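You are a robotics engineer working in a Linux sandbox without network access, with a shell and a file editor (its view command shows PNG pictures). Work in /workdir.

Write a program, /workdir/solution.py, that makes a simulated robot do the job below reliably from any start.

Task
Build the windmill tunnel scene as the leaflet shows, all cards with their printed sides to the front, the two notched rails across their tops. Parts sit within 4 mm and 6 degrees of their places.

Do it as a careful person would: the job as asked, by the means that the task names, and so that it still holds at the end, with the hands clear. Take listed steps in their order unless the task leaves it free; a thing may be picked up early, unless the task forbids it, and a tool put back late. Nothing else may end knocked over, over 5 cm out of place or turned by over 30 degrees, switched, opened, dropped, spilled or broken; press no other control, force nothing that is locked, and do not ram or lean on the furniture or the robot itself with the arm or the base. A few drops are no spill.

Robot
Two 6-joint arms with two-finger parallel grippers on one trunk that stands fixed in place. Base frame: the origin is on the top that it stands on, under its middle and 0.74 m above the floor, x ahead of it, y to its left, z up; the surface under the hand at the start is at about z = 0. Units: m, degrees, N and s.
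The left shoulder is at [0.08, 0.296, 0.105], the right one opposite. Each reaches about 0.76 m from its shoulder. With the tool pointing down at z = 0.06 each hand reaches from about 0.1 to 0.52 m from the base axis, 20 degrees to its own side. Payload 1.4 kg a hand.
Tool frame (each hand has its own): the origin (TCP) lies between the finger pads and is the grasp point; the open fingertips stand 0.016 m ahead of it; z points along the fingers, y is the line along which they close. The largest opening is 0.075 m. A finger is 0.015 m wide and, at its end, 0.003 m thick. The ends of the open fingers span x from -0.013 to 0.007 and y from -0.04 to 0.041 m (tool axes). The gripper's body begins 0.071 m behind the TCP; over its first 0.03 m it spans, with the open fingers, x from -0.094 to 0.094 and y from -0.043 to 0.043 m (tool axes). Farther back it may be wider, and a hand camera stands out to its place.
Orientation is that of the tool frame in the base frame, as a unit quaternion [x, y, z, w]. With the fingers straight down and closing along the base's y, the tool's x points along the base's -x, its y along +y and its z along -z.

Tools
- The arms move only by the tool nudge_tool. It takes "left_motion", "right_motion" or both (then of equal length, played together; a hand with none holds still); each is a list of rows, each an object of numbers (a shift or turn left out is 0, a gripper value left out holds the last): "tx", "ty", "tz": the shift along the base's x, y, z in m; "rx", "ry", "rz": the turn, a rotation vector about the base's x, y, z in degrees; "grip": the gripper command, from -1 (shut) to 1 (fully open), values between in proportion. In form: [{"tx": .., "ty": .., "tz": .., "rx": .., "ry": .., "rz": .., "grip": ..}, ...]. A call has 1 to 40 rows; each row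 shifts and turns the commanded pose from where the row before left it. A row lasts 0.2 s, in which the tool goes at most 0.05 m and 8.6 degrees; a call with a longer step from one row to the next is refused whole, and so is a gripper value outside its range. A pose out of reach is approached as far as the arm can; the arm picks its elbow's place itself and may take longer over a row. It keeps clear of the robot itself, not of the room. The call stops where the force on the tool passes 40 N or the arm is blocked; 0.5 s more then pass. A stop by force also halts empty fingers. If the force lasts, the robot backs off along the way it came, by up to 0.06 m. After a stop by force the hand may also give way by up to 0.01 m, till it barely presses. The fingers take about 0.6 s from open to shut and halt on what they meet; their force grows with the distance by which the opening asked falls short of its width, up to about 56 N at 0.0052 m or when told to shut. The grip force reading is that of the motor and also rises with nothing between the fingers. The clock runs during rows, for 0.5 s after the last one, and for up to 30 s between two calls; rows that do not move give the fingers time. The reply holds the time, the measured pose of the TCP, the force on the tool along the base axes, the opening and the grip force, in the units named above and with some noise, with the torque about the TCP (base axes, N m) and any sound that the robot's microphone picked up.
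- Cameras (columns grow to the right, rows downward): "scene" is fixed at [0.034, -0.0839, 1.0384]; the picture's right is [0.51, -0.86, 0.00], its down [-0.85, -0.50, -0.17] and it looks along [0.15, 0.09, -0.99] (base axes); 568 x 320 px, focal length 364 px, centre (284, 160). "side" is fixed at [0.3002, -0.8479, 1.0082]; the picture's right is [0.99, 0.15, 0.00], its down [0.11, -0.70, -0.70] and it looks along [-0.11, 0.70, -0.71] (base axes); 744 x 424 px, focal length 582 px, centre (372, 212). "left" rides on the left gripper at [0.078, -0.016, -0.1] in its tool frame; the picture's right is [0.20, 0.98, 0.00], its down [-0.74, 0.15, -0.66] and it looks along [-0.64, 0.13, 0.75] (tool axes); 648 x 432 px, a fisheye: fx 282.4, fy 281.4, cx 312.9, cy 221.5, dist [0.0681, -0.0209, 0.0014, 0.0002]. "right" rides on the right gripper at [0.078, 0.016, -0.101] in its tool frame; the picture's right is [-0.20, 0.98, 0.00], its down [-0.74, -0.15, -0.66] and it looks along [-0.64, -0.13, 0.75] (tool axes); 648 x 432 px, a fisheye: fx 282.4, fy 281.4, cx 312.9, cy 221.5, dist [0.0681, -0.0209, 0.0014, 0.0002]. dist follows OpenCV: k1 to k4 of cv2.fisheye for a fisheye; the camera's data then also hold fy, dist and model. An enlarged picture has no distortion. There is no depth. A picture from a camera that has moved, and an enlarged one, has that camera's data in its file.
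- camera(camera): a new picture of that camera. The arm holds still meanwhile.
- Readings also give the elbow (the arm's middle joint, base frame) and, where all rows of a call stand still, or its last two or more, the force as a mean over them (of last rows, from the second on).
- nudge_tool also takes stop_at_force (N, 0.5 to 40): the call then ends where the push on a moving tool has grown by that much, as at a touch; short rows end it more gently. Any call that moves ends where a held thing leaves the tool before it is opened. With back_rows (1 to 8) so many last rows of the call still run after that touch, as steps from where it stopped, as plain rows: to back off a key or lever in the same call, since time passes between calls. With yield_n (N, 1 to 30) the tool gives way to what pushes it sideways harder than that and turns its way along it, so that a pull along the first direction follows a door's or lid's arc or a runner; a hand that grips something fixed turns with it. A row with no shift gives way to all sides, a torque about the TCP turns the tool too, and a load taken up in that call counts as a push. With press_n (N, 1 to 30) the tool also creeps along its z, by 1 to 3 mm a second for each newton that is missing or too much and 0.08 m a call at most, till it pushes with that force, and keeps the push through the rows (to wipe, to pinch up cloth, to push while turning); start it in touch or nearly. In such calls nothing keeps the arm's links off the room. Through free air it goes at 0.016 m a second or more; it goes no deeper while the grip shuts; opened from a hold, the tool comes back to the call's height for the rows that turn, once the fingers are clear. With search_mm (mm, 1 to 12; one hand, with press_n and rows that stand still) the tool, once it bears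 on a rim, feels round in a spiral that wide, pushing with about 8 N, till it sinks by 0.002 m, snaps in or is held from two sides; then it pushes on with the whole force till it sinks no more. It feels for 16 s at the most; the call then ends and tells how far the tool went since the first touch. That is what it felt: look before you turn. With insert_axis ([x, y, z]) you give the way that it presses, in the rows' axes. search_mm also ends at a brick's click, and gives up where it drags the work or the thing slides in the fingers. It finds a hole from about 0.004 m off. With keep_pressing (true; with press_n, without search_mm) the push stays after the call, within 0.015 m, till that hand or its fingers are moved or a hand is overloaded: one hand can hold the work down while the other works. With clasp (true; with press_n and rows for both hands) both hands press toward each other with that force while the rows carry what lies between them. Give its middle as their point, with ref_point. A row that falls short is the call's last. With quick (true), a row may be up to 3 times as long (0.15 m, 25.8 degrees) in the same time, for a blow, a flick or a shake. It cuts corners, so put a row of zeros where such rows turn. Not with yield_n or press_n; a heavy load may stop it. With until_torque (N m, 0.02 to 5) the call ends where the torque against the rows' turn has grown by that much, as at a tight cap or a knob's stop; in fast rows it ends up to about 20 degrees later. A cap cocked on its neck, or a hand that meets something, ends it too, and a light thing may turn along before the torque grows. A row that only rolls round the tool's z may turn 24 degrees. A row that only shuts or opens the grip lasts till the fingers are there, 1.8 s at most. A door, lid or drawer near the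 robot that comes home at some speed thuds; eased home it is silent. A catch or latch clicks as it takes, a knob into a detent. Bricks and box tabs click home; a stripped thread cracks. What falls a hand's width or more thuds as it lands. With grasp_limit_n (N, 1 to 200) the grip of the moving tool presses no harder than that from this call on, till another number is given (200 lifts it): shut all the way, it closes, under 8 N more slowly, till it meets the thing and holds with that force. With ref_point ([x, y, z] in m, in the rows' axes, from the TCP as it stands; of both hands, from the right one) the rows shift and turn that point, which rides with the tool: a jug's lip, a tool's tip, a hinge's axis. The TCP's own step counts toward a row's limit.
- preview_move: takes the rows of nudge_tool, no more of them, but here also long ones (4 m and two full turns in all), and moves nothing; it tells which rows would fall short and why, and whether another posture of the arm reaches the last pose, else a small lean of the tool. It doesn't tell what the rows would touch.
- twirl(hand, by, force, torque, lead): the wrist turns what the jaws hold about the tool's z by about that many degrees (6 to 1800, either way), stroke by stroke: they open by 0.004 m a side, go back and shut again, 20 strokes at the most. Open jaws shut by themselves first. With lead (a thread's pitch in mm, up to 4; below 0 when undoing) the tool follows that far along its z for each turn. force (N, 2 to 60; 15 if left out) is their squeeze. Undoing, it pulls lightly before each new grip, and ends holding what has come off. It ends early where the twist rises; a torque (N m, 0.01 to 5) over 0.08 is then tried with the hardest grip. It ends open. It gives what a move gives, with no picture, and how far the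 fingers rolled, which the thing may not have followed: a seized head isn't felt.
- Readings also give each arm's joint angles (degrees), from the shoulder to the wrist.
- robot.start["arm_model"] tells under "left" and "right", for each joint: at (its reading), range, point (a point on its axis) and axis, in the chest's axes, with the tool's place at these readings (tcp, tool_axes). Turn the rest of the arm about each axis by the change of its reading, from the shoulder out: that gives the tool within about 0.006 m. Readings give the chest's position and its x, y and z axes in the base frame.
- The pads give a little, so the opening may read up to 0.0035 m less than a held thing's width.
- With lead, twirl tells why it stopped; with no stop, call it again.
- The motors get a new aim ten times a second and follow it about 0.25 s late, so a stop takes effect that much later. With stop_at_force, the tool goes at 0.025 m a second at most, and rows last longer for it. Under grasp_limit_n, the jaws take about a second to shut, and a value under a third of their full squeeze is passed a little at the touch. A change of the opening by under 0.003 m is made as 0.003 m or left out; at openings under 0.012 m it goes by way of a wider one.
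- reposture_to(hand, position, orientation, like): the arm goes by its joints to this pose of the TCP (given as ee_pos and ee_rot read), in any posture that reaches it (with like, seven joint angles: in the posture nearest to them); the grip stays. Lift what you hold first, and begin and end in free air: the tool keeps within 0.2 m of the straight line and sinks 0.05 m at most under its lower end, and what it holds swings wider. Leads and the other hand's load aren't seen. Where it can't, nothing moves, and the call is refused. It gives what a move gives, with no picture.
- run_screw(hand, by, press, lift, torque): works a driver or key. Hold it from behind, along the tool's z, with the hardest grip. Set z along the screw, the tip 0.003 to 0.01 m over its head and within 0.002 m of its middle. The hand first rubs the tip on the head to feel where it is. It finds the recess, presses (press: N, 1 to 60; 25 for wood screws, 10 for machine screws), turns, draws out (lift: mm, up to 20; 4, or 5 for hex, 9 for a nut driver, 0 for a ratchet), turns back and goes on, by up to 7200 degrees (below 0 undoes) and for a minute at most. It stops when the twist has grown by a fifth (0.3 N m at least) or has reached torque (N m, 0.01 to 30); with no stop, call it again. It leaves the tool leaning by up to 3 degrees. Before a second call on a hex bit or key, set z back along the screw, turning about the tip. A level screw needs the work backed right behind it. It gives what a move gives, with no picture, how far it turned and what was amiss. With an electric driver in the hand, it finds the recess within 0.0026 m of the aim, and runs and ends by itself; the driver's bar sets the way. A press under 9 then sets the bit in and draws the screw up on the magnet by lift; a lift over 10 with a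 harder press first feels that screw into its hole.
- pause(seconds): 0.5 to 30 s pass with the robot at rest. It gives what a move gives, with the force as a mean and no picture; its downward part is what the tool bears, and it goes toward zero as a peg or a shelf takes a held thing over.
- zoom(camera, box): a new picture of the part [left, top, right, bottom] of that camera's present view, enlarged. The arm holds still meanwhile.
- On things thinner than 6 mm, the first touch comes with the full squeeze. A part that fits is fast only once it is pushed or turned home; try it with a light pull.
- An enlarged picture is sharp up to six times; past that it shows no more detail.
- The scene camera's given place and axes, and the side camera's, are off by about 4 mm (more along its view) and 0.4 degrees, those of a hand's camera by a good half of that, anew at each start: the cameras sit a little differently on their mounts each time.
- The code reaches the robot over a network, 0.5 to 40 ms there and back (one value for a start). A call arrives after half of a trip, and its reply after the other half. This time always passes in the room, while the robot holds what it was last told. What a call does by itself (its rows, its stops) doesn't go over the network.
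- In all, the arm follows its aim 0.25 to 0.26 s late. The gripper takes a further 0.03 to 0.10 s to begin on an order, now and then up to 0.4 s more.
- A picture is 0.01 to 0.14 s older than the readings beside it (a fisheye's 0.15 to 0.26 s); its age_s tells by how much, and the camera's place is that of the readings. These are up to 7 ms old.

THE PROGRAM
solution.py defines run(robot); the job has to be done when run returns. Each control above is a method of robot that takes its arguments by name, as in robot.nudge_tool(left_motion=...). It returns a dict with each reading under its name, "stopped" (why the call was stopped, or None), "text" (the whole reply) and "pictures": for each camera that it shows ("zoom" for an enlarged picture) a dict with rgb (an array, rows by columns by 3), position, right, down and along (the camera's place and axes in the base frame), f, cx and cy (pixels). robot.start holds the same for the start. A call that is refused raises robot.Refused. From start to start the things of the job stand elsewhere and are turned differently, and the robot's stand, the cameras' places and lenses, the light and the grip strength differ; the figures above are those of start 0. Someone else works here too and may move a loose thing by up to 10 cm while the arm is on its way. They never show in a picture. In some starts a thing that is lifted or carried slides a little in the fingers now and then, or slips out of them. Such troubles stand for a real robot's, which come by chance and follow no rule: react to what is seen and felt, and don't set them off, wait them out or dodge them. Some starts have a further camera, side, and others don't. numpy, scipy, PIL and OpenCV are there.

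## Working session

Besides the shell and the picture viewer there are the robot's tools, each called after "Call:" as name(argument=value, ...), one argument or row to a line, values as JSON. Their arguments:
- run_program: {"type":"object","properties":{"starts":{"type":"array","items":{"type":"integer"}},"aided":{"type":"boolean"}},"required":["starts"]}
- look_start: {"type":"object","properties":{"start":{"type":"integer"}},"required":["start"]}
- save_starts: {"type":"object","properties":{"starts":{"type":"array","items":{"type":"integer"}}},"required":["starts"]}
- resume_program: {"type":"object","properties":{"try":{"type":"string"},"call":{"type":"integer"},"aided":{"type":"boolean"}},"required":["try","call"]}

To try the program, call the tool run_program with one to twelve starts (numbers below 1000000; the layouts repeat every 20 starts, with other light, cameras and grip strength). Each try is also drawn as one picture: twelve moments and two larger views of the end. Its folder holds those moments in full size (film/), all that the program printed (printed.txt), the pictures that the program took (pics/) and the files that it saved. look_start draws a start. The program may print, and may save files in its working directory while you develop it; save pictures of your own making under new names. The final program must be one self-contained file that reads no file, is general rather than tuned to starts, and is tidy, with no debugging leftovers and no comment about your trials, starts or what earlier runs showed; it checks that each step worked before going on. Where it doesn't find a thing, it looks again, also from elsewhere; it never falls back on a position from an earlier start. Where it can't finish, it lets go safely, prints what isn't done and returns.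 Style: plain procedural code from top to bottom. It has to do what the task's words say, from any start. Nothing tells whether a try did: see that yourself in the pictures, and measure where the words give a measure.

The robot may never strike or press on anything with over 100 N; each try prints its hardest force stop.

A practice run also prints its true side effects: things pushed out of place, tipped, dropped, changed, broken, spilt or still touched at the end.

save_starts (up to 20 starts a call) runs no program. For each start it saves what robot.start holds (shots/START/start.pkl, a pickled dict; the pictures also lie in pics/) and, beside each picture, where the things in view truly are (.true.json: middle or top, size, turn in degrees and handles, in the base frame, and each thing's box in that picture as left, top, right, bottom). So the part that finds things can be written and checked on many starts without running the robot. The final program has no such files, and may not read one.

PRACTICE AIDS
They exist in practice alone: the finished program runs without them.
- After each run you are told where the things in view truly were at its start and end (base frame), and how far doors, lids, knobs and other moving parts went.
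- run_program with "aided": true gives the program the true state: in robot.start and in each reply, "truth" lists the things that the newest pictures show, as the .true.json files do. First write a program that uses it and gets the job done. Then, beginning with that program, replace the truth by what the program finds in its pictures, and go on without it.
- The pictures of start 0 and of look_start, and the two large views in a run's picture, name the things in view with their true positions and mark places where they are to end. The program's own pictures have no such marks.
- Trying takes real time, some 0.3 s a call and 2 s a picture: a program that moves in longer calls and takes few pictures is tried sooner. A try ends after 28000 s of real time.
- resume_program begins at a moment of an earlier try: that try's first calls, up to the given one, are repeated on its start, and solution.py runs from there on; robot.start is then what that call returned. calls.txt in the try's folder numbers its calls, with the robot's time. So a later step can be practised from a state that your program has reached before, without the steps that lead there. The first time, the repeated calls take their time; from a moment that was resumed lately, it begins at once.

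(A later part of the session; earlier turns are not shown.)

```bash
cd /workdir && cat src/e_move.py
```

```text
# ---------------------------------------------------------------- readings and moves

FULL = 75 * MM
FINGERTIPS = np.array([[-8 * MM, 0, TIP], [8 * MM, 0, TIP]])
STICTION = np.array([0.17, 0.55, 0.25, 0.1, 0.22, 0.15]) * DEG      # how far a joint stays behind its command


class Trouble(Exception):
    """A step did not work out."""


class Blocked(Trouble):
    """An arm could not get there."""


class Missing(Trouble):
    """A thing is not to be seen where it should be."""


def jacobian(arm, q, point):
    """How a point that rides with the tool, and the tool's turn, change with each joint: 6 x 6."""
    links = link_poses(arm, q)
    axes = np.array([T[:3, :3] @ a for T, a in zip(links, arm["axis"])])
    pivots = np.array([moved(T, p) for T, p in zip(links, arm["point"])])
    return np.vstack([np.cross(axes, point - pivots).T, axes.T])


def take_readings(cell, reply):
    """The joint angles are coarsely rounded; the tool's place, which is read more finely, sharpens them."""
    cell["reply"] = reply
    for side, arm in cell["arms"].items():
        q = np.radians(reply[side + "_joint angles"])[JOINTS]
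        place = forward(arm, q)[:3, 3]
        J = jacobian(arm, q, place)[:3]
        arm["read"] = q + J.T @ np.linalg.solve(J @ J.T + 0.2 ** 2 * np.eye(3), reply[side + "_ee_pos"] - place)
        arm["opening"] = reply[side + "_gripper_width"]
        if item := arm["held"]:
            item["T"] = tool_of(arm) @ arm["in_hand"]
            if arm["opening"] < 0.3 * thickness_of(item):
                arm["held"] = None
                follow_fall(cell, item)
                raise Trouble("the %s has slipped out of the hand" % item["name"])


def thickness_of(item):
    return 2 * item["shape"]["high"][:2].min()


def other_arm(cell, arm):
    return cell["arms"][OTHER[arm["side"]]]


def rows_through(poses):
    steps = np.c_[np.diff(poses[:, :3, 3], axis=0), rotvec(poses[1:] @ inv(poses[:-1])) / DEG]
    return [dict(zip(("tx", "ty", "tz", "rx", "ry", "rz"), step)) for step in steps.tolist()]


def play(cell, arm, path, opening=None, pace=1.0):
    """Commands the joints through these angles, in as many rows as the pace needs."""
    rows, q = [], arm["command"]
    for goal in np.clip(path, arm["limits"][:, 0] + 0.2 * DEG, arm["limits"][:, 1] - 0.2 * DEG):
        probe = forward(arm, np.linspace(q, goal, 9))
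        need = max(np.linalg.norm(np.diff(probe[:, :3, 3], axis=0), axis=1).max() / 0.032,
                   np.linalg.norm(rotvec(inv(probe[:-1]) @ probe[1:]), axis=1).max() / (7 * DEG),
                   abs(goal - q).max() / 8 / (8 * DEG))
        rows += rows_through(forward(arm, np.linspace(q, goal, max(1, int(np.ceil(8 * need / pace))) + 1)))
        arm["trend"], q = np.clip(arm["trend"] + (goal - q) / STICTION, -1, 1), goal
    if opening is not None:
        rows[0]["grip"] = float(np.clip(2 * opening / FULL - 1, -1, 1))
    arm["command"] = q
    for i in range(0, len(rows), 40):
        reply = cell["robot"].nudge_tool(**{arm["side"] + "_motion": rows[i:i + 40]})
        cut_short = reply["stopped"] or "out of reach" in reply["text"]
        if cut_short:
            note("cut short:", reply["stopped"], [l for l in reply["text"].split("\n") if "reach" in l or "sound" in l or "hear" in l])
            arm["command"] = np.radians(reply[arm["side"] + "_joint angles"])[JOINTS]
        log_play(arm, reply, len(rows), pace, cut_short)
        take_readings(cell, reply)
        if cut_short:
            return False
    return True


def allowed(cell, arm, q):
    """Whether the robot, which keeps a wide berth of its own body, would go to these readings."""
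    rows = rows_through(forward(arm, np.vstack([np.linspace(arm["command"], np.r_[q[0], RAISED[1:5], q[5]], 12)[:-1],
                                                np.linspace(np.r_[q[0], RAISED[1:5], q[5]], q, 16)])))
    return "last pose" not in cell["robot"].preview_move(**{arm["side"] + "_motion": rows})["text"]


def set_grip(cell, arm, opening):
    for _ in range(3):
        play(cell, arm, [arm["command"]] * 3, opening)
        if opening == 0 or abs(arm["opening"] - opening) < 4 * MM:
            break


def miss_at(A, B, points):
    """How far the points of a tool at A are, at worst, from where they would be at B."""
    return np.linalg.norm(moved(A, points) - moved(B, points), axis=-1).max()


def correct(cell, arm, aim):
    """One short move that makes up for what the readings lack of the aim, and for the joints' stiction."""
    lack = joints_for(arm, aim) - arm["read"]
    if np.isnan(lack).any():
        raise Trouble("out of the %s arm's reach" % arm["side"])
    slackness = np.clip(abs(lack) / (0.25 * DEG), 0, 1) * (np.sign(lack) - arm["trend"]) * STICTION
    return play(cell, arm, [arm["command"] + lack + 0.8 * slackness], pace=0.4)


def steer(cell, arm, goal, points, tolerance=1 * MM, weights=(1, 1, 1), step=4 * MM, rounds=8):
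    """Creeps along the straight line to the goal. The miss at the points is weighed along the tool's axes."""
    start, lead = tool_of(arm), arm["command"] - arm["read"]
    n = max(1, int(np.ceil(miss_at(start, goal, points) / step)))
    for i in range(1, n + rounds + 1):
        off = moved(inv(goal) @ tool_of(arm), points) - points
        miss = np.linalg.norm(off * weights, axis=1).max()
        TRACE.append(off.mean(axis=0))
        if miss < tolerance or not correct(cell, arm, between(start, goal, min(1, i / n))):
            break
        if miss_at(forward(arm, arm["command"]), forward(arm, arm["read"] + lead), FINGERTIPS) > 15 * MM:
            note("strained")
            play(cell, arm, [arm["read"] + lead])                   # something holds the hand back
            break
    trace("steer", n)
    return miss


def press_down(cell, arm, start, goal, point, step=2.5 * MM, push=11 * MM):
    """Lowers the tool's point from start to goal, or till it meets something, and then stops pressing.

    Gives the height that remained."""
    height, behind = lambda T: moved(T, point)[2] - moved(goal, point)[2], 0.0
    lead = arm["command"] - arm["read"]
    for _ in range(int(height(start) / step) + 12):
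        before = height(tool_of(arm))
        TRACE.append(moved(inv(goal) @ tool_of(arm), point) - point)
        if before < 0.5 * MM or behind > push:
            break
        asked = min(step, before + 0.5 * MM)
        aim = between(goal, start, np.clip((before - asked) / height(start), 0, 1))
        if not correct(cell, arm, shift(z=before - asked - height(aim)) @ aim):
            break
        behind = max(0.0, behind + asked - 1.4 * (before - height(tool_of(arm))))
    left = height(tool_of(arm))
    play(cell, arm, [arm["read"] + lead], pace=0.4)
    TRACE.append(moved(inv(goal) @ tool_of(arm), point) - point)
    trace("press", behind)
    return left


# ---------------------------------------------------------------- clearance and paths

LIMB = 45 * MM          # the radius of upper arm and forearm


def lattice(low, high, step):
    axes = [np.linspace(a, b, int(np.ceil((b - a) / step)) + 1) for a, b in zip(low, high)]
    grid = np.stack(np.meshgrid(*axes, indexing="ij"), axis=-1).reshape(-1, 3)
    return grid[((grid == low) | (grid == high)).any(axis=1)]


def hand_balls(arm, opening):
    """Balls (x, y, z, radius) that cover the hand, in the tool frame."""
    balls = [(x, s * (opening / 2 + thick), TIP - d, 0) for d, thick, far in FINGER for s in (-1, 1)
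             for x in np.linspace(far, 7 * MM, 2 + int((7 * MM - far) / 0.016))]
    balls += [(*p, 0.006) for p in lattice((-0.094, -0.041, -0.091), (0.001, 0.041, -0.079), 0.021)]
    balls += [(-0.044, 0, z, 0.036) for z in (-0.115, -0.14, -0.17, -0.2)] + [(-0.087, 0, -0.11, 0.02)]
    eye = arm["eye"][:3, 3]
    balls += [(*(eye + (0.008, 0, -0.009)), 0.021)] + [(x, eye[1], -0.117, 0.009) for x in np.arange(0, 0.07, 0.016)]
    return np.array(balls)


def limb_poses(arm, q):
    real = real_joints(arm, q)
    return link_poses(arm, np.where(np.isnan(real).any(axis=-1, keepdims=True), q, real))


def box_distance(T, low, high, points):
    d = abs((points - T[:3, 3]) @ T[:3, :3] - (low + high) / 2) - (high - low) / 2
    return np.sqrt((np.maximum(d, 0) ** 2).sum(axis=-1)) + np.minimum(d.max(axis=-1), 0)


def body_of(arm):
    """Convex pieces (pose, corners) that cover the arm and its hand; the hand's come first."""
    T, links, eye = tool_of(arm), limb_poses(arm, arm["read"]), arm["eye"][:3, 3]
    return ([(T, corners) for corners in hand_hulls(arm["opening"])]
            + [(T, box_corners((-0.095, -0.04, -0.28), (-0.005, 0.04, -0.09))),
               (T, box_corners(eye - (0.09, 0.018, 0.028), eye + (0.028, 0.018, 0.012)))]
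            + [(links[i], box_corners(arm["point"][i] - LIMB, arm["point"][i + 1] + LIMB)) for i in (1, 2)])


def obstacles(cell, arm, skip=()):
    """Boxes (pose, low corner, high corner) to keep away from: the room, the things and the other hand."""
    boxes = list(cell["room"].values())
    held = arm["held"]["name"] if arm["held"] else None
    boxes += [(t["T"], t["shape"]["low"], t["shape"]["high"]) for name, t in cell["things"].items()
              if name not in skip and name != held]
    return boxes + [(T, c.min(axis=0), c.max(axis=0)) for T, c in body_of(other_arm(cell, arm))]


def clearance(cell, arm, q, opening, load=None, skip=(), floor=0.0):
    """For each row of readings q, the least gap of arm and load (its points in the tool frame) to anything."""
    q = np.atleast_2d(np.nan_to_num(q))
    T, links, balls = tool_at(arm, q), limb_poses(arm, q), hand_balls(arm, opening)
    if load is not None:
        balls = np.vstack([balls, np.c_[load, np.zeros(len(load))]])
    hand = moved(T, balls[:, :3])
    upper, fore = [moved(links[i], np.linspace(arm["point"][i], arm["point"][i + 1], 7)) for i in (1, 2)]
    points, radius = np.concatenate([hand, fore], axis=1), np.r_[balls[:, 3], [LIMB] * 7]
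    gap = np.minimum((points[..., 2] - radius).min(axis=1) - floor, 0.06)
    for pose, low, high in obstacles(cell, arm, skip):
        near = (box_distance(pose, low, high, points[:, ::9]) - radius[::9]).min(axis=1) < gap + 0.08
        if near.any():
            gap[near] = np.minimum(gap[near], (box_distance(pose, low, high, points[near]) - radius).min(axis=1))
    own = np.concatenate([upper[:, :5], np.tile([*arm["point"][0][:2], 0.04], (len(q), 1, 1))], axis=1)
    apart = np.linalg.norm(hand[:, ::2, None] - own[:, None], axis=-1) - ([LIMB] * 5 + [0.05]) - balls[::2, 3, None]
    apart = apart.min(axis=(1, 2))
    # The robot's own check often forbids the last 25 mm to its body, so they count as a very small gap.
    return np.minimum(gap, np.maximum(apart - 25 * MM, np.minimum(apart, 2 * MM + apart / 10)))


def load_of(arm):
    """Points over the held thing, in the tool frame."""
    if not arm["held"]:
        return None
    shape = arm["held"]["shape"]
    return moved(arm["in_hand"], lattice(shape["low"], shape["high"], 0.017))


def leaning(arm, T, pivot, margin=3 * DEG):
    """Readings for pose T, leaned outward about the pivot as little as the joints need; or None."""
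    out = unit((T[:3, 3] - arm["point"][0]) * (1, 1, 0))
    q = joints_for(arm, turn(np.cross(out, Z), np.arange(0, 70, 1.5) * DEG, pivot) @ T)
    good = slack(arm, q) > margin
    return q[good.argmax()] if good.any() else None


def ways_up(cell, arm, q, opening, load, margin):
    """Short free paths from q, mostly upward; each is a list of readings."""
    T = tool_at(arm, q)
    low = moved(T, np.vstack([[0, 0, TIP]] + ([] if load is None else [load.mean(axis=0)])))[-1]
    if load is not None:
        low[2] = moved(T, load)[:, 2].min()
    inward, across = unit((arm["point"][0] - low) * (1, 1, 0)), unit(T[:3, 1] * (1, 1, 0))
    back = unit(-T[:3, 2] * (1, 1, 0))
    ways, here = [[q]], clearance(cell, arm, q, opening, load)[0]
    for drift in (0 * Z, 0.25 * across, -0.25 * across, 0.7 * inward, across, -across, back, 3 * back):
        way = [q]
        for s in np.arange(1, 11) * 0.02:
            d = unit(Z + drift) * s
            step = leaning(arm, shift(*d) @ T, low + d, min(3 * DEG, slack(arm, q)))
            if step is None or abs(step - way[-1]).max() > 25 * DEG:
                break
            way.append(step)
        if len(way) > 1:
            half = np.array([(np.add(a, b) / 2, b) for a, b in zip(way, way[1:])]).reshape(-1, 6)
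            gaps = clearance(cell, arm, half, opening, load).reshape(-1, 2).min(axis=1)
            free = np.r_[gaps > min(margin, here - 1.5 * MM), False].argmin()
            ways += [way[:n + 1] for n in range(1, free + 1) if n % 2 or n == free]
    return ways


def find_path(cell, arm, start, goal, opening, load=None, margin=14 * MM):
    """Readings from start to goal: up, across in a straight line of the joints, and down; or None."""
    cost = lambda a, b: np.linalg.norm((a - b) * (1, 1, 1, 0.5, 0.4, 0.2))
    length = lambda way: sum(cost(a, b) for a, b in zip(way, way[1:]))

    def free(a, b, gap):
        n = 2 + int(cost(a, b) / (1.6 * DEG))
        line = np.linspace(a, b, n)
        return all(clearance(cell, arm, part, opening, load).min() > gap for part in (line[n // 2:][::7], line[::4], line))

    if free(start, goal, margin):
        return [goal]
    ups, downs = [ways_up(cell, arm, q, opening, load, 0.7 * margin) for q in (start, goal)]
    for gap in (margin, 0.6 * margin):
        ends = [[w for w, c in zip(ways, clearance(cell, arm, [w[-1] for w in ways], opening, load)) if c > gap]
                for ways in (ups, downs)]
        pairs = sorted(((u, d) for u in ends[0] for d in ends[1]),
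                       key=lambda p: 0.5 * (length(p[0]) + length(p[1])) + cost(p[0][-1], p[1][-1]))
        for u, d in pairs[:60] + pairs[60::9]:
            if free(u[-1], d[-1], gap):
                return u[1:] + [u[-1]] + d[::-1]
        for u, d in pairs[::max(1, len(pairs) // 12)]:
            for azimuth in (u[-1][0], (u[-1][0] + d[-1][0]) / 2, d[-1][0]):
                via = np.r_[azimuth, RAISED[1:5], (u[-1][5] + d[-1][5]) / 2]
                if free(u[-1], via, gap) and free(via, d[-1], gap):
                    return u[1:] + [u[-1], via] + d[::-1]
    return None


def align(cell, arm, q):
    """Rows are steps from the commanded pose, which the robot may have cut short. This sets it outright, close by."""
    T = forward(arm, q)
    try:
        reply = cell["robot"].reposture_to(hand=arm["side"], position=T[:3, 3].tolist(), like=np.insert(q / DEG, 2, 0).tolist(),
                                           orientation=Rotation.from_matrix(T[:3, :3]).as_quat().tolist())
    except cell["robot"].Refused:
        return note("align refused")
    arm["command"] = q
    take_readings(cell, reply)


def travel(cell, arm, goal, opening=None, margin=14 * MM):
    """Goes to these readings along a free path."""
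    for _ in range(3):
        wide = arm["opening"] if opening is None else max(opening, arm["opening"])
        path = find_path(cell, arm, arm["read"], goal, wide, load_of(arm), margin)
        if path is None:
            raise Blocked("no free path for the %s arm" % arm["side"])
        arrived = play(cell, arm, path + [goal], opening, 0.7 if arm["held"] else 1.0)
        if not arrived or miss_at(forward(arm, goal), forward(arm, arm["read"]), np.outer([TIP, -0.2], Z)) > 14 * MM:
            note("align", arrived, (goal - arm["read"]) / DEG)
            align(cell, arm, goal if arrived else arm["read"])
        if arrived:
            return
    raise Blocked("the %s arm is blocked" % arm["side"])


OTHER = dict(left="right", right="left")
RAISED = np.array([0, -15, 85, 70, 90, 0]) * DEG                    # hand high, drawn in, pointing ahead and down
PARKED = RAISED + np.array([-85, 0, 0, 0, 0, 0]) * DEG              # the same, swung out to the arm's own side


def park(cell):
    for arm in sorted(cell["arms"].values(), key=lambda arm: arm["held"] is not None):
        if abs(arm["read"] - PARKED).max() > 5 * DEG:
            travel(cell, arm, PARKED)


def make_cell(robot):
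    start = robot.start
    cell = dict(robot=robot, things=make_kit(), arms={side: make_arm(start, side) for side in OTHER},
                scene=make_view(start["pictures"]["scene"]),
                room=dict(mast=(np.eye(4), np.array([-0.2, -0.05, 0]), np.array([0.05, 0.05, 0.8]))))
    for side, arm in cell["arms"].items():
        picture = start["pictures"][side]
        eye = frame([picture["right"], picture["down"], picture["along"]], picture["position"])
        mount = inv(forward(arm, arm["command"])) @ eye
        arm.update(mount=mount, eye=mount, lens=picture, error=np.zeros(6), shift=np.eye(4), held=None,
                   trend=np.zeros(6), sights=[], first=np.array(start[side + "_ee_pos"]))
        arm["first reading"] = arm["command"]
    take_readings(cell, start)
    return cell


# ---------------------------------------------------------------- taking pictures

def hand_picture(cell, arm, points):
    """An enlarged hand camera picture round these points, placed where the camera is believed to be."""
    lens = arm["lens"]
    c = moved(inv(tool_of(arm) @ arm["eye"]), points)
    flat = np.clip(c[:, :2] / np.maximum(c[:, 2:], 0.02), -0.95, 0.95)
    middle, half = (flat.min(axis=0) + flat.max(axis=0)) / 2, np.maximum(np.ptp(flat, axis=0) / 2, 0.22)
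    radius = np.linalg.norm(corners := np.array([middle - half, middle + half]), axis=1, keepdims=True) + 1e-9
    angle = np.arctan(radius)
    bent = angle * (1 + sum(k * angle ** (2 * i + 2) for i, k in enumerate(lens["dist"])))
    uv = np.clip(corners / radius * bent * (lens["f"], lens["fy"]) + (lens["cx"], lens["cy"]), 0, lens["rgb"].shape[1::-1])
    reply = cell["robot"].zoom(camera=arm["side"], box=uv.ravel().round(1).tolist())
    view = make_view(reply["pictures"]["zoom"])
    view["T"] = tool_of(arm) @ arm["eye"]
    log(cell, "hand", reply, side=arm["side"], box=uv)
    return view


def scene_picture(cell, points, scale=3):
    """The scene camera's view round these points, pieced together from enlarged pictures."""
    whole = cell["scene"]
    outline = np.clip(project(whole, np.asarray(points)), 0, whole["size"])
    low, size, hull = outline.min(axis=0), np.ptp(outline, axis=0), cv2.convexHull(np.float32(outline))
    centre, tile = (whole["centre"] + 0.5 - low) * scale, whole["size"] / scale
    rgb = np.full((*np.int32(size * scale)[::-1], 3), 128, np.uint8)
    xs, ys = [np.linspace(0, max(s - t, 0), int(np.ceil(s / (t - 2)))) for s, t in zip(size, tile)]
    for corner in [np.minimum(low + (x, y), whole["size"] - tile) for x in xs for y in ys]:
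        if cv2.intersectConvexConvex(hull, np.float32(corner + tile * [[0, 0], [1, 0], [1, 1], [0, 1]]))[0] > 0:
            reply = cell["robot"].zoom(camera="scene", box=np.r_[corner, corner + tile].tolist())
            part = reply["pictures"]["zoom"]
            k = scale * whole["f"] / part["f"]
            M = np.c_[k * np.eye(2), centre - 0.5 - k * (np.array([part["cx"], part["cy"]]) - 0.5)]
            cv2.warpAffine(part["rgb"], M, rgb.shape[1::-1], rgb, cv2.INTER_CUBIC, cv2.BORDER_TRANSPARENT)
    picture = dict(part, rgb=rgb, f=scale * whole["f"], cx=centre[0], cy=centre[1])
    log(cell, "scene", dict(reply, pictures=dict(zoom=picture)), T=whole["T"])
    return dict(make_view(picture), T=whole["T"])
```

```bash
cd /workdir && cat src/g_look.py src/g_survey.py
```

```text
# ---------------------------------------------------------------- looking with a hand camera

def corners_of(item):
    return moved(item["T"], box_corners(item["shape"]["low"], item["shape"]["high"]))


def foot_of(item):
    """The two ends of the part's underside, in its own frame."""
    along = np.argmax(item["shape"]["high"][:2])
    return np.outer([-1, 1], np.eye(3)[along] * item["shape"]["high"][along])


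def riders_of(cell, holder):
    return [t for t in cell["things"].values() if t["on"] == holder["name"]]


def group_of(cell, holder):
    return [holder] + riders_of(cell, holder)


def holding(cell, item):
    return next((arm for arm in cell["arms"].values() if arm["held"] is item), None)


def nearest_arms(cell, item):
    return sorted(cell["arms"].values(), key=lambda arm: np.linalg.norm(item["T"][:3, 3] - arm["point"][0]))


def screens(cell, arm, but):
    """The solids that may hide something from the arm's camera."""
    names, pieces = [t["name"] for t in but], body_of(arm)[:-4] + body_of(other_arm(cell, arm))
    return ([solid(T, corners, 1.5 * MM) for T, corners in pieces]
            + [solid_of(t, 1 * MM) for t in cell["things"].values() if t["name"] not in names])


# How a part can move in its seat: shifts in mm and turns in degrees, along and about its own axes.
PLAY = dict(card=(0.2, 0.6, 0.1, 0.05, 0.8, 0.1), title=(0.3, 1, 0.1, 0.05, 2.5, 0.3),
            rail=(1.5, 1, 1, 0.4, 0.4, 0.4), light=(1.5, 1.5, 1, 0.4, 0.4, 0), racked=(0.4, 1, 0.1, 0.05, 2, 0.2))


def play_of(item, index):
    pivot, spread = item.get("play") or (np.eye(4), PLAY[item["kind"] if item["on"] == "base" else "racked"])
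    return freedom(item["T"] @ pivot, np.array(spread[:3]) * MM, np.array(spread[3:]) * DEG, [index])


def upright(group):
    """A thing, and the things after it that stand in it, as they would stand if all were level and well seated."""
    D = level(group[0]["T"]) @ inv(group[0]["T"])
    return [dict(t, T=D @ (group[0]["T"] @ t["rest"] if t["on"] and "play" not in t else t["T"])) for t in group]


def fit_upright(view, group, solids, starts=5):
    """Fits the group to the view: first as a whole, then each part by the play that it has in its seat."""
    items, doubt = upright(group), group[0]["doubt"]
    spin = 0.0 if group[0]["kind"] == "light" else doubt / 0.12
    freedoms = [play_of(t, i) for i, t in enumerate(items) if i] + [
        freedom(items[0]["T"], (doubt, doubt, 2 * MM), (0.5 * DEG, 0.5 * DEG, spin), range(len(items)))]
    found = fit(view, items, freedoms, solids, starts)
    if len(items) > 1 and starts > 1:
        z = found["z"].reshape(-1, 6)
        for i in range(1, len(items)):
            others = [solid_of(dict(t, T=T)) for j, (t, T) in enumerate(zip(items, found["poses"])) if j != i]
            alone = dict(items[i], T=found["moves"][-1] @ items[i]["T"])
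            z[i - 1] = fit(view, [alone], [play_of(alone, 0)], solids + others, 6 if "play" in alone else 3, z[i - 1])["z"]
        found = fit(view, items, freedoms, solids, 0, z.ravel())
    return dict(found, quality=found["match"] @ found["seen"] / (found["seen"].sum() + 2))


def match_group(cell, arm, view, group):
    """The group's fit in a hand camera's view; None if it is poor, or if it is better a few slots farther on."""
    solids = screens(cell, arm, group)
    found = fit_upright(view, group, solids)
    debug_fit(view, found, group[0]["name"], found["quality"])
    note("  quality %.2f" % found["quality"], group[0]["name"])
    slots = group[0]["shape"].get("card slots")
    if 0.5 < found["quality"] < 0.72 and slots is not None:
        for n in (-3, -2, -1, 1, 2, 3):
            beside = dict(group[0], T=found["poses"][0] @ shift(n * (slots[1] - slots[0])))
            if fit_upright(view, [beside] + [t for t in group if t["on"]], solids, 1)["quality"] > found["quality"] + 0.05:
                note("  ALIAS", n)
                return None
    if group[0]["kind"] == "base" and any(a["held"] and a["held"]["kind"] == "rail" for a in cell["arms"].values()):
        # A rail has to meet the cards' tops, so the base counts as standing right under them.
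        found["poses"][0] @= shift(np.mean([moved(inv(found["poses"][0]) @ T, CARD_H * Z)[0] - t["rest"][0, 3]
                                            for t, T in zip(group, found["poses"]) if t["kind"] == "card"]))
    return found if found["quality"] > 0.5 else None


def adopt(group, found, doubt):
    for item, T, match, seen in zip(group, found["poses"], found["match"], found["seen"]):
        item.update(T=T, match=match, seen=seen, doubt=doubt)


def look_at(cell, arm, item, holder):
    """Takes a picture of the part and its holder, and renews the poses of the holder and of all that stands in it."""
    view = hand_picture(cell, arm, np.vstack([corners_of(t) for t in (item, holder) if t]))
    if holder:
        group = group_of(cell, holder)
        found = match_group(cell, arm, view, group)
        holder["missed"] = 0 if found else holder["missed"] + 1
        if not found:
            raise Missing("the %s isn't where it was" % holder["name"])
        adopt(group, found, 2.5 * MM)
    return view


def slid_to(old, new):
    """A held part's new pose in the hand, changed from the old one only by what it can slide between the pads."""
    pads = shift(z=TIP / 2)
    D = inv(pads) @ new @ inv(old) @ pads
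    return pads @ screw(np.r_[D[:3, 3] * (1, 0, 1), rotvec(D) * (0, 1, 0)]) @ inv(pads) @ old


def fit_held(cell, arm, view, watched):
    """Measures how the held part sits in the fingers, with the hand's own camera.

    This camera sees a card almost edge on, so the card counts as having slid only where that is plain."""
    item, tool = arm["held"], tool_of(arm)
    solids = screens(cell, arm, [item])

    def fitted(slide, starts):
        free = freedom(tool @ shift(z=TIP / 2), (slide, 0.8 * MM, slide), (0.3 * DEG, slide / 0.13, 0.3 * DEG), [0])
        return fit(view, [dict(item, T=tool @ arm["as_taken"])], [free], solids, starts)

    found = fitted((1.5 if item["kind"] == "light" else 0.3) * MM, 3)
    if found["match"][0] < 0.7 and (near := fitted(1.2 * MM, 4))["match"][0] > found["match"][0] + 0.1:
        found = near
    if not watched and found["match"][0] < 0.65 and (slid := fitted(5 * MM, 8))["match"][0] > found["match"][0] + 0.15:
        note("  slid %.2f -> %.2f" % (found["match"][0], slid["match"][0]))
        found, arm["as_taken"] = slid, inv(tool) @ slid["poses"][0]
    debug_fit(view, found, "held " + item["name"], found["match"][0])
    if found["match"][0] > 0.45:
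        item["T"], arm["in_hand"] = found["poses"][0], inv(tool) @ found["poses"][0]


def postures_facing(cell, arm, target, near, far, tilt):
    """Safe postures in which the arm's camera has the target in the clear part of its view."""
    rng, n = np.random.default_rng(0), 6000
    T = (turn(Z, rng.uniform(0, 2 * np.pi, n)) @ turn(Y, np.pi + rng.uniform(-1, 0.8, n) * tilt)
         @ turn(X, rng.uniform(-0.75, 0.75, n) * tilt))
    ahead = arm["eye"][:3, 3] + rng.uniform(near, far, (n, 1)) * unit(np.array([-0.33, 0, 1]))
    T[:, :3, 3] = target - np.einsum("nij,nj->ni", T[:, :3, :3], ahead)
    q = joints_for(arm, T)
    q = q[slack(arm, q, 41 * DEG) > 4 * DEG][:400]
    return q[clearance(cell, arm, q, arm["opening"]) > 0.035] if len(q) else q


def go_watch(cell, watcher, item, near=0.24, far=0.42):
    """Takes a free arm to where its camera sees as much as it can of the part's face. Gives whether it went."""
    points = moved(item["T"], lattice(item["shape"]["low"], item["shape"]["high"], 0.035))
    q = postures_facing(cell, watcher, points.mean(axis=0), near, far, 65 * DEG)
    if not len(q):
        return False
    eyes, solids = (tool_at(watcher, q) @ watcher["eye"])[:, :3, 3], screens(cell, watcher, [item])[7:]
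    facing = abs(unit(eyes - points.mean(axis=0)) @ item["T"][:3, np.argmin(item["shape"]["high"])])
    seen = np.array([1 - hidden(eye, points, solids).mean() for eye in eyes])
    score = seen * (0.3 + np.minimum(facing, 0.75)) - 0.04 * np.linalg.norm(q - RAISED, axis=1)
    for i in np.argsort(-score)[:12]:
        note("  watch seen %.2f facing %.2f" % (seen[i], facing[i]), q[i] / DEG)
        with suppress(Blocked):
            travel(cell, watcher, q[i], margin=0.025)
            return True
    return False


def watch(cell, watcher, item, holder, plays):
    """The part's pose as the free arm's camera sees it beside the holder, or None where it isn't plain.

    The plays, from narrow to wide, are how far the part may be from where it is believed to be."""
    view = hand_picture(cell, watcher, np.vstack([corners_of(holder), corners_of(item)]))
    group = [dict(holder, doubt=4 * MM)] + [t for t in riders_of(cell, holder) if t is not item]
    T, needed = None, 0.6 if item["kind"] in ("title", "rail") else 0.48
    for play in plays:
        found = match_group(cell, watcher, view, group + [dict(item, play=play)])
        if found and found["match"][-1] > needed and found["seen"][-1] > 6:
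            T, needed = holder["T"] @ inv(found["poses"][0]) @ found["poses"][-1], found["match"][-1] + 0.1
        if needed > 0.8:
            break
    return T


def watch_held(cell, arm, holder):
    """Renews the held part's place between the pads from what the other arm's camera sees. Gives whether it could."""
    item, pads = arm["held"], inv(arm["in_hand"]) @ shift(z=TIP / 2)
    T = watch(cell, other_arm(cell, arm), item, holder,
              [(pads, (slide, 0.5, slide, 0.25, 0.7 * slide, 0.25)) for slide in (1.5, 7)])
    if T is not None:
        note("  watched", ((moved(inv(item["T"]) @ T, foot_of(item)) - foot_of(item)) / MM).round(1).tolist())
        trust = np.clip(miss_at(T, item["T"], foot_of(item)) / (3 * MM), 1 if item["kind"] == "rail" else 0.5, 1)
        arm["in_hand"] = arm["as_taken"] = slid_to(arm["in_hand"], inv(tool_of(arm)) @ between(item["T"], T, trust))
        item["T"] = tool_of(arm) @ arm["in_hand"]
    return T is not None


# ---------------------------------------------------------------- surveying the table

TABLE = np.array([[0.02, -0.30], [0.58, 0.46]])         # the stretch of table in which the kit is looked for
RIM = 140                                               # pixels that a plan has round this stretch


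def plan_view(view, height):
    """The picture as it would look from straight above if all lay at this height: 1 mm a pixel, x to the right."""
    columns, rows = np.int32(np.round(np.ptp(TABLE, axis=0) / MM)) + 2 * RIM
    line = np.c_[TABLE[0, 0] + (np.arange(columns) - RIM) * MM, np.tile((TABLE[0, 1] - RIM * MM, height), (columns, 1))]
    uv = np.array([np.float32(project(view, line + row * MM * Y)) for row in range(rows)])
    return dict(tone=sample(view["tone"], uv), maps={})


def tint_marks(plan, item):
    """Points on the thing's top, and a picture, 0 to 1, of where the plan looks like that top."""
    shape = item["shape"]
    if item["kind"] != "rail":
        return shape["probes"], likeness(plan, shape["colour"]) if shape["colour"] else None
    # A rail has nearly the table's colour, but shows as a narrow strip that is a little lighter and redder.
    strip = cv2.morphologyEx(plan["tone"][..., 0] + 2 * plan["tone"][..., 1], cv2.MORPH_TOPHAT, np.ones((17, 17)))
    return np.linspace((-0.063, 0, RAIL_H), (0.063, 0, RAIL_H), 64), np.minimum(strip / 0.12, 1) * likeness(plan, "wood")


def scan(view, group, count, possible):
    """The most promising distinct, possible poses for a group on the table, judged by its upper edges and colours."""
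    marks, height = [], None
    for item in upright([dict(group[0], T=np.eye(4))] + group[1:]):
        rows, top = item["shape"]["pieces"], item["shape"]["high"][2]
        if height != (height := round(item["T"][2, 3] + top, 2)):
            plan = plan_view(view, height)
            edges = np.float32(edge_maps(plan, 4)[:, ::2, ::2])
        rows = rows[(rows[:, 2] > top - 1.5 * MM) & (abs(rows[:, 5]) < 0.1 * MM)]
        marks += [(p, edges, d) for p, d in zip(moved(item["T"], rows[:, :3]), rows[:, 3:6] @ item["T"][:3, :3].T)]
        points, tint = tint_marks(plan, item)
        if len(points):
            tint = cv2.blur(tint, (3, 3))[None, ::2, ::2] * 0.5
            marks += [(p, tint, X) for p in moved(item["T"], points)]
    rim, peaks = RIM // 2, []
    rows, columns = np.array(edges.shape[1:]) - 2 * rim
    for yaw in np.arange(0, dict(light=1, rail=180).get(group[0]["kind"], 360), 3) * DEG:
        score, R = np.zeros((rows, columns), np.float32), turn(Z, yaw)[:2, :3]
        for point, maps, direction in marks:
            (i, j), (dx, dy) = rim + np.int32(np.round(R @ point / (2 * MM))), R @ direction
            score += maps[round(np.arctan2(dx, -dy) * 8 / np.pi) % len(maps), j:j + rows, i:i + columns]
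        j, i = np.nonzero(score == cv2.dilate(score, np.ones((7, 7))))
        peaks += [(score[j[k], i[k]], on_table(*TABLE[0] + 2 * MM * np.array([i[k], j[k]]), yaw))
                  for k in np.argsort(-score[j, i])[:3 * count]]
    poses, ends = [], foot_of(group[0])
    for _, T in sorted(peaks, key=lambda peak: -peak[0]):
        if len(poses) < count and all(miss_at(T, other, ends) > 12 * MM for other in poses) and possible(T):
            poses.append(T)
    return poses


def is_free(cell, item, others):
    """Whether the thing could stand there, clear of the others, of the room and of the arms' feet."""
    middle = (item["shape"]["low"] + item["shape"]["high"]) / 2
    inner = moved(item["T"], middle + (lattice(item["shape"]["low"], item["shape"]["high"], 0.01) - middle) * 0.6)
    boxes = [(t["T"], t["shape"]["low"], t["shape"]["high"]) for t in others] + list(cell["room"].values())
    boxes += [(shift(*arm["point"][0]), np.array([-0.03, -0.04, -0.1]), np.array([0.03, 0.04, 0])) for arm in cell["arms"].values()]
    return all(box_distance(*box, inner).min() > 0 for box in boxes)


def is_known(item):
    return bool(item["T"][2, 3] > -0.1)


def is_rail_at(cell, rail, T):
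    """Whether a hand camera, from the side, sees the rail standing at about this pose."""
    rail.update(T=T, doubt=5 * MM, missed=1)
    for arm in nearest_arms(cell, rail):
        if not arm["held"] and go_watch(cell, arm, rail, 0.2, 0.3):
            with suppress(Missing):
                look_at(cell, arm, rail, rail)
            park(cell)
            break
    return not rail["missed"]


def locate(cell, view, group, others, arms):
    """Looks for a group anywhere in the view, in which the other things and the arms' solids may hide some of it.

    Renews the group's poses, and gives whether it was found."""
    holder, solids = group[0], arms + [solid_of(t, 1 * MM) for t in others]
    possible = lambda T: is_free(cell, dict(holder, T=T), others)

    def fitted(T, starts):
        there = [dict(holder, T=T, doubt=2.5 * MM)] + group[1:]
        return fit_upright(cropped(view, np.vstack([corners_of(t) for t in upright(there)])), there, solids, starts)

    poses = [holder["T"]] * is_known(holder) + scan(view, group, 16 if holder["kind"] == "rail" else 8, possible)
    fits = [f for f in (fitted(T, 1) for T in poses) if f["seen"].sum() > 15 and possible(f["poses"][0])]
    note("  locate", holder["name"], sorted(("%.2f" % f["quality"] for f in fits), reverse=True)[:4])
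    if not fits:
        return False
    if holder["kind"] == "rail":                                    # from above, many a straight edge looks like one
        fits = sorted((f for f in fits if f["quality"] > 0.48), key=lambda f: (0.4 - f["quality"]) * f["seen"].sum())
        return any(is_rail_at(cell, holder, level(f["poses"][0])) for f in fits[:3])
    unmoved = lambda f: miss_at(f["poses"][0], holder["T"], foot_of(holder)) < 10 * MM
    found = fitted(max(fits, key=lambda f: f["quality"] + 0.05 * unmoved(f))["poses"][0], 5)
    debug_fit(view, found, holder["name"], found["quality"])
    if found["quality"] > 0.58:
        adopt(group, found, 5 * MM)
    return found["quality"] > 0.58


def find_leaflet(cell, view, things, solids):
    """The leaflet, greyer than the table, leans behind the kit. The arms keep in front of a wall on its foot."""
    x, y = np.meshgrid(np.arange(0.3, 0.6, 2 * MM), np.arange(-0.1, 0.3, 2 * MM), indexing="ij")
    points = np.stack([x, y, 0 * x], axis=-1)
    uv, solids = project(view, points), solids + [solid_of(t, 8 * MM) for t in things]
    tone, shown = sample(view["tone"], uv), within(view, uv) & ~hidden(view["T"][:3, 3], points.reshape(-1, 3), solids).reshape(x.shape)
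    paper = shown & (tone - np.median(tone[:50][shown[:50]], axis=0) < (0.15, -0.01, -0.08)).all(axis=-1)
    rows, far = x[paper.sum(axis=1) * 2 * MM > 0.1, 0], max(corners_of(t)[:, 0].max() for t in things)
    foot = max(far, rows[0] if len(rows) else far + 0.02)
    note("  leaflet", foot, far)
    cell["room"]["leaflet"] = (shift(foot) @ turn(Y, 30 * DEG), np.array([0, -1, 0]), np.array([0.2, 1, 0.35]))


def search(cell, group, others):
    """Looks for a group with the hand cameras, at one stretch of the table after the other."""
    spots = [(0.2, 0.28, 0), (0.4, 0.28, 0), (0.33, 0.1, 0), (0.18, 0.08, 0), (0.18, -0.12, 0), (0.38, -0.12, 0)]
    for spot in sorted(np.array(spots), key=lambda spot: np.linalg.norm(spot - group[0]["T"][:3, 3])):
        options = [(arm, q) for arm in cell["arms"].values() if not arm["held"]
                   for q in postures_facing(cell, arm, spot, 0.3, 0.4, 40 * DEG)]
        for arm, q in sorted(options, key=lambda option: abs(option[1] - RAISED).max())[:1]:
            with suppress(Blocked):
                travel(cell, arm, q, 0, 25 * MM)
                view = hand_picture(cell, arm, spot + box_corners((-0.17, -0.17, 0), (0.17, 0.17, 0)))
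                park(cell)
                if locate(cell, view, group, others, []):
                    return
    group[0]["missed"] += 1
    raise Missing("the %s can't be found" % group[0]["name"])


def survey(cell):
    """Finds all that stands on the table: with the scene camera or, where that fails or has misled, from close by."""
    park(cell)
    view = scene_picture(cell, box_corners((*TABLE[0], 0), (*TABLE[1], 0.1)))
    arms = [solid(T, corners) for arm in cell["arms"].values() for T, corners in body_of(arm)]
    groups = [group_of(cell, t) for t in cell["things"].values()
              if not t["on"] and not holding(cell, t) and t["kind"] not in ("card", "title")]
    sure = [is_known(group[0]) and not group[0]["missed"] for group in groups]
    for i, group in enumerate(groups):
        others = [t for j, other in enumerate(groups) if j != i and sure[j] for t in other]
        if sure[i] and group[0]["kind"] != "rail":
            locate(cell, view, group, others, arms)
        elif not sure[i] and (group[0]["missed"] % 3 == 2 or not locate(cell, view, group, others, arms)):
            search(cell, group, others)
        sure[i] = True
    find_leaflet(cell, view, sum(groups, []), arms)
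    surveyed(cell)


def view_rack(cell, group):
    """A hand camera's view of a full rack from one side: the pose under its middle card, the view, and what may hide it."""
    card = group[-2]
    for arm in nearest_arms(cell, card):
        if go_watch(cell, arm, card):
            middle = level(card["T"])
            view = hand_picture(cell, arm, np.vstack([corners_of(t) for t in group[-3:]]
                                                     + [moved(middle, box_corners((-0.09, -0.075, 0), (0.09, 0.075, 0)))]))
            solids = screens(cell, arm, group)
            park(cell)
            return middle, view, solids
    raise Blocked("no view of the %s" % group[0]["name"])


def read_cards(group, view):
    """Notes the colours of a rack's cards, and turns all that stands in it round if its print faces the other way."""
    side, printed = np.sign(moved(inv(group[-2]["T"]), view["T"][:3, 3])[0]), 0.0
    for card in group[-3:]:
        lines = [project(view, moved(card["T"], np.linspace(p - 0.034 * Y, p + 0.034 * Y, 30)))[None]
                 for p in (CARD_H * Z, side * CARD_T / 2 * X + (CARD_H - 8 * MM) * Z)]
        edge, face = [[np.median(sample(likeness(view, colour), uv)) for colour in ORDER] for uv in lines]
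        card["tints"] = np.add(edge, face)
        note("  tints", (np.array(edge) * 10).round(), (np.array(face) * 10).round())
        printed += max(face[:-1]) - 0.6 * max(edge[:-1])            # cream is too like the plain backs to tell
    flip = turn(Z, np.pi * (side * printed > 0))
    for item in group[1:]:
        item.update(T=item["T"] @ flip, rest=item["rest"] @ flip)


def name_cards(cell):
    """Tells from close by which rack is the long one with the title card, and by their colours which card is which."""
    things = cell["things"]
    groups = [group_of(cell, things[name]) for name in ("rack 2", "rack 1")]
    sights = [view_rack(cell, group) for group in groups]

    def fitted(group, middle, view, solids, yaws):
        poses = [middle @ turn(Z, yaw) @ shift(-group[-2]["rest"][0, 3]) for yaw in yaws]
        return dict(max((fit_upright(view, [dict(group[0], T=T)] + group[1:], solids) for T in poses), key=evidence), view=view)

    evidence = lambda found: (found["match"] - 0.45) @ found["seen"]
    options = [[fitted(groups[0], *a, (0, np.pi)), fitted(groups[1], *b, (0,))] for a, b in (sights, sights[::-1])]
    note("  racks", [["%.0f %.2f" % (evidence(f), f["quality"]) for f in o] for o in options])
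    for group, found in zip(groups, max(options, key=lambda option: sum(map(evidence, option)))):
        debug_fit(found["view"], found, group[0]["name"], found["quality"])
        adopt(group, found, 2.5 * MM)
        group[0]["missed"] = 0 if found["quality"] > 0.65 else group[0]["missed"] + 1
        read_cards(group, found["view"])
    if any(group[0]["missed"] for group in groups):
        raise Missing("a rack isn't where it was")
    cards = groups[0][-3:] + groups[1][-3:]
    colours = linear_sum_assignment([card["tints"] for card in cards], maximize=True)[1]
    if any(card["tints"][i] < 0.5 for card, i in zip(cards, colours) if ORDER[i] != "cream"):
        raise Trouble("the cards' colours aren't plain")
    for card, i in zip(cards, colours):
        card.update(name=ORDER[i], shape=card_shape(ORDER[i]))
    cell["things"] = {t["name"]: t for t in things.values()}
```

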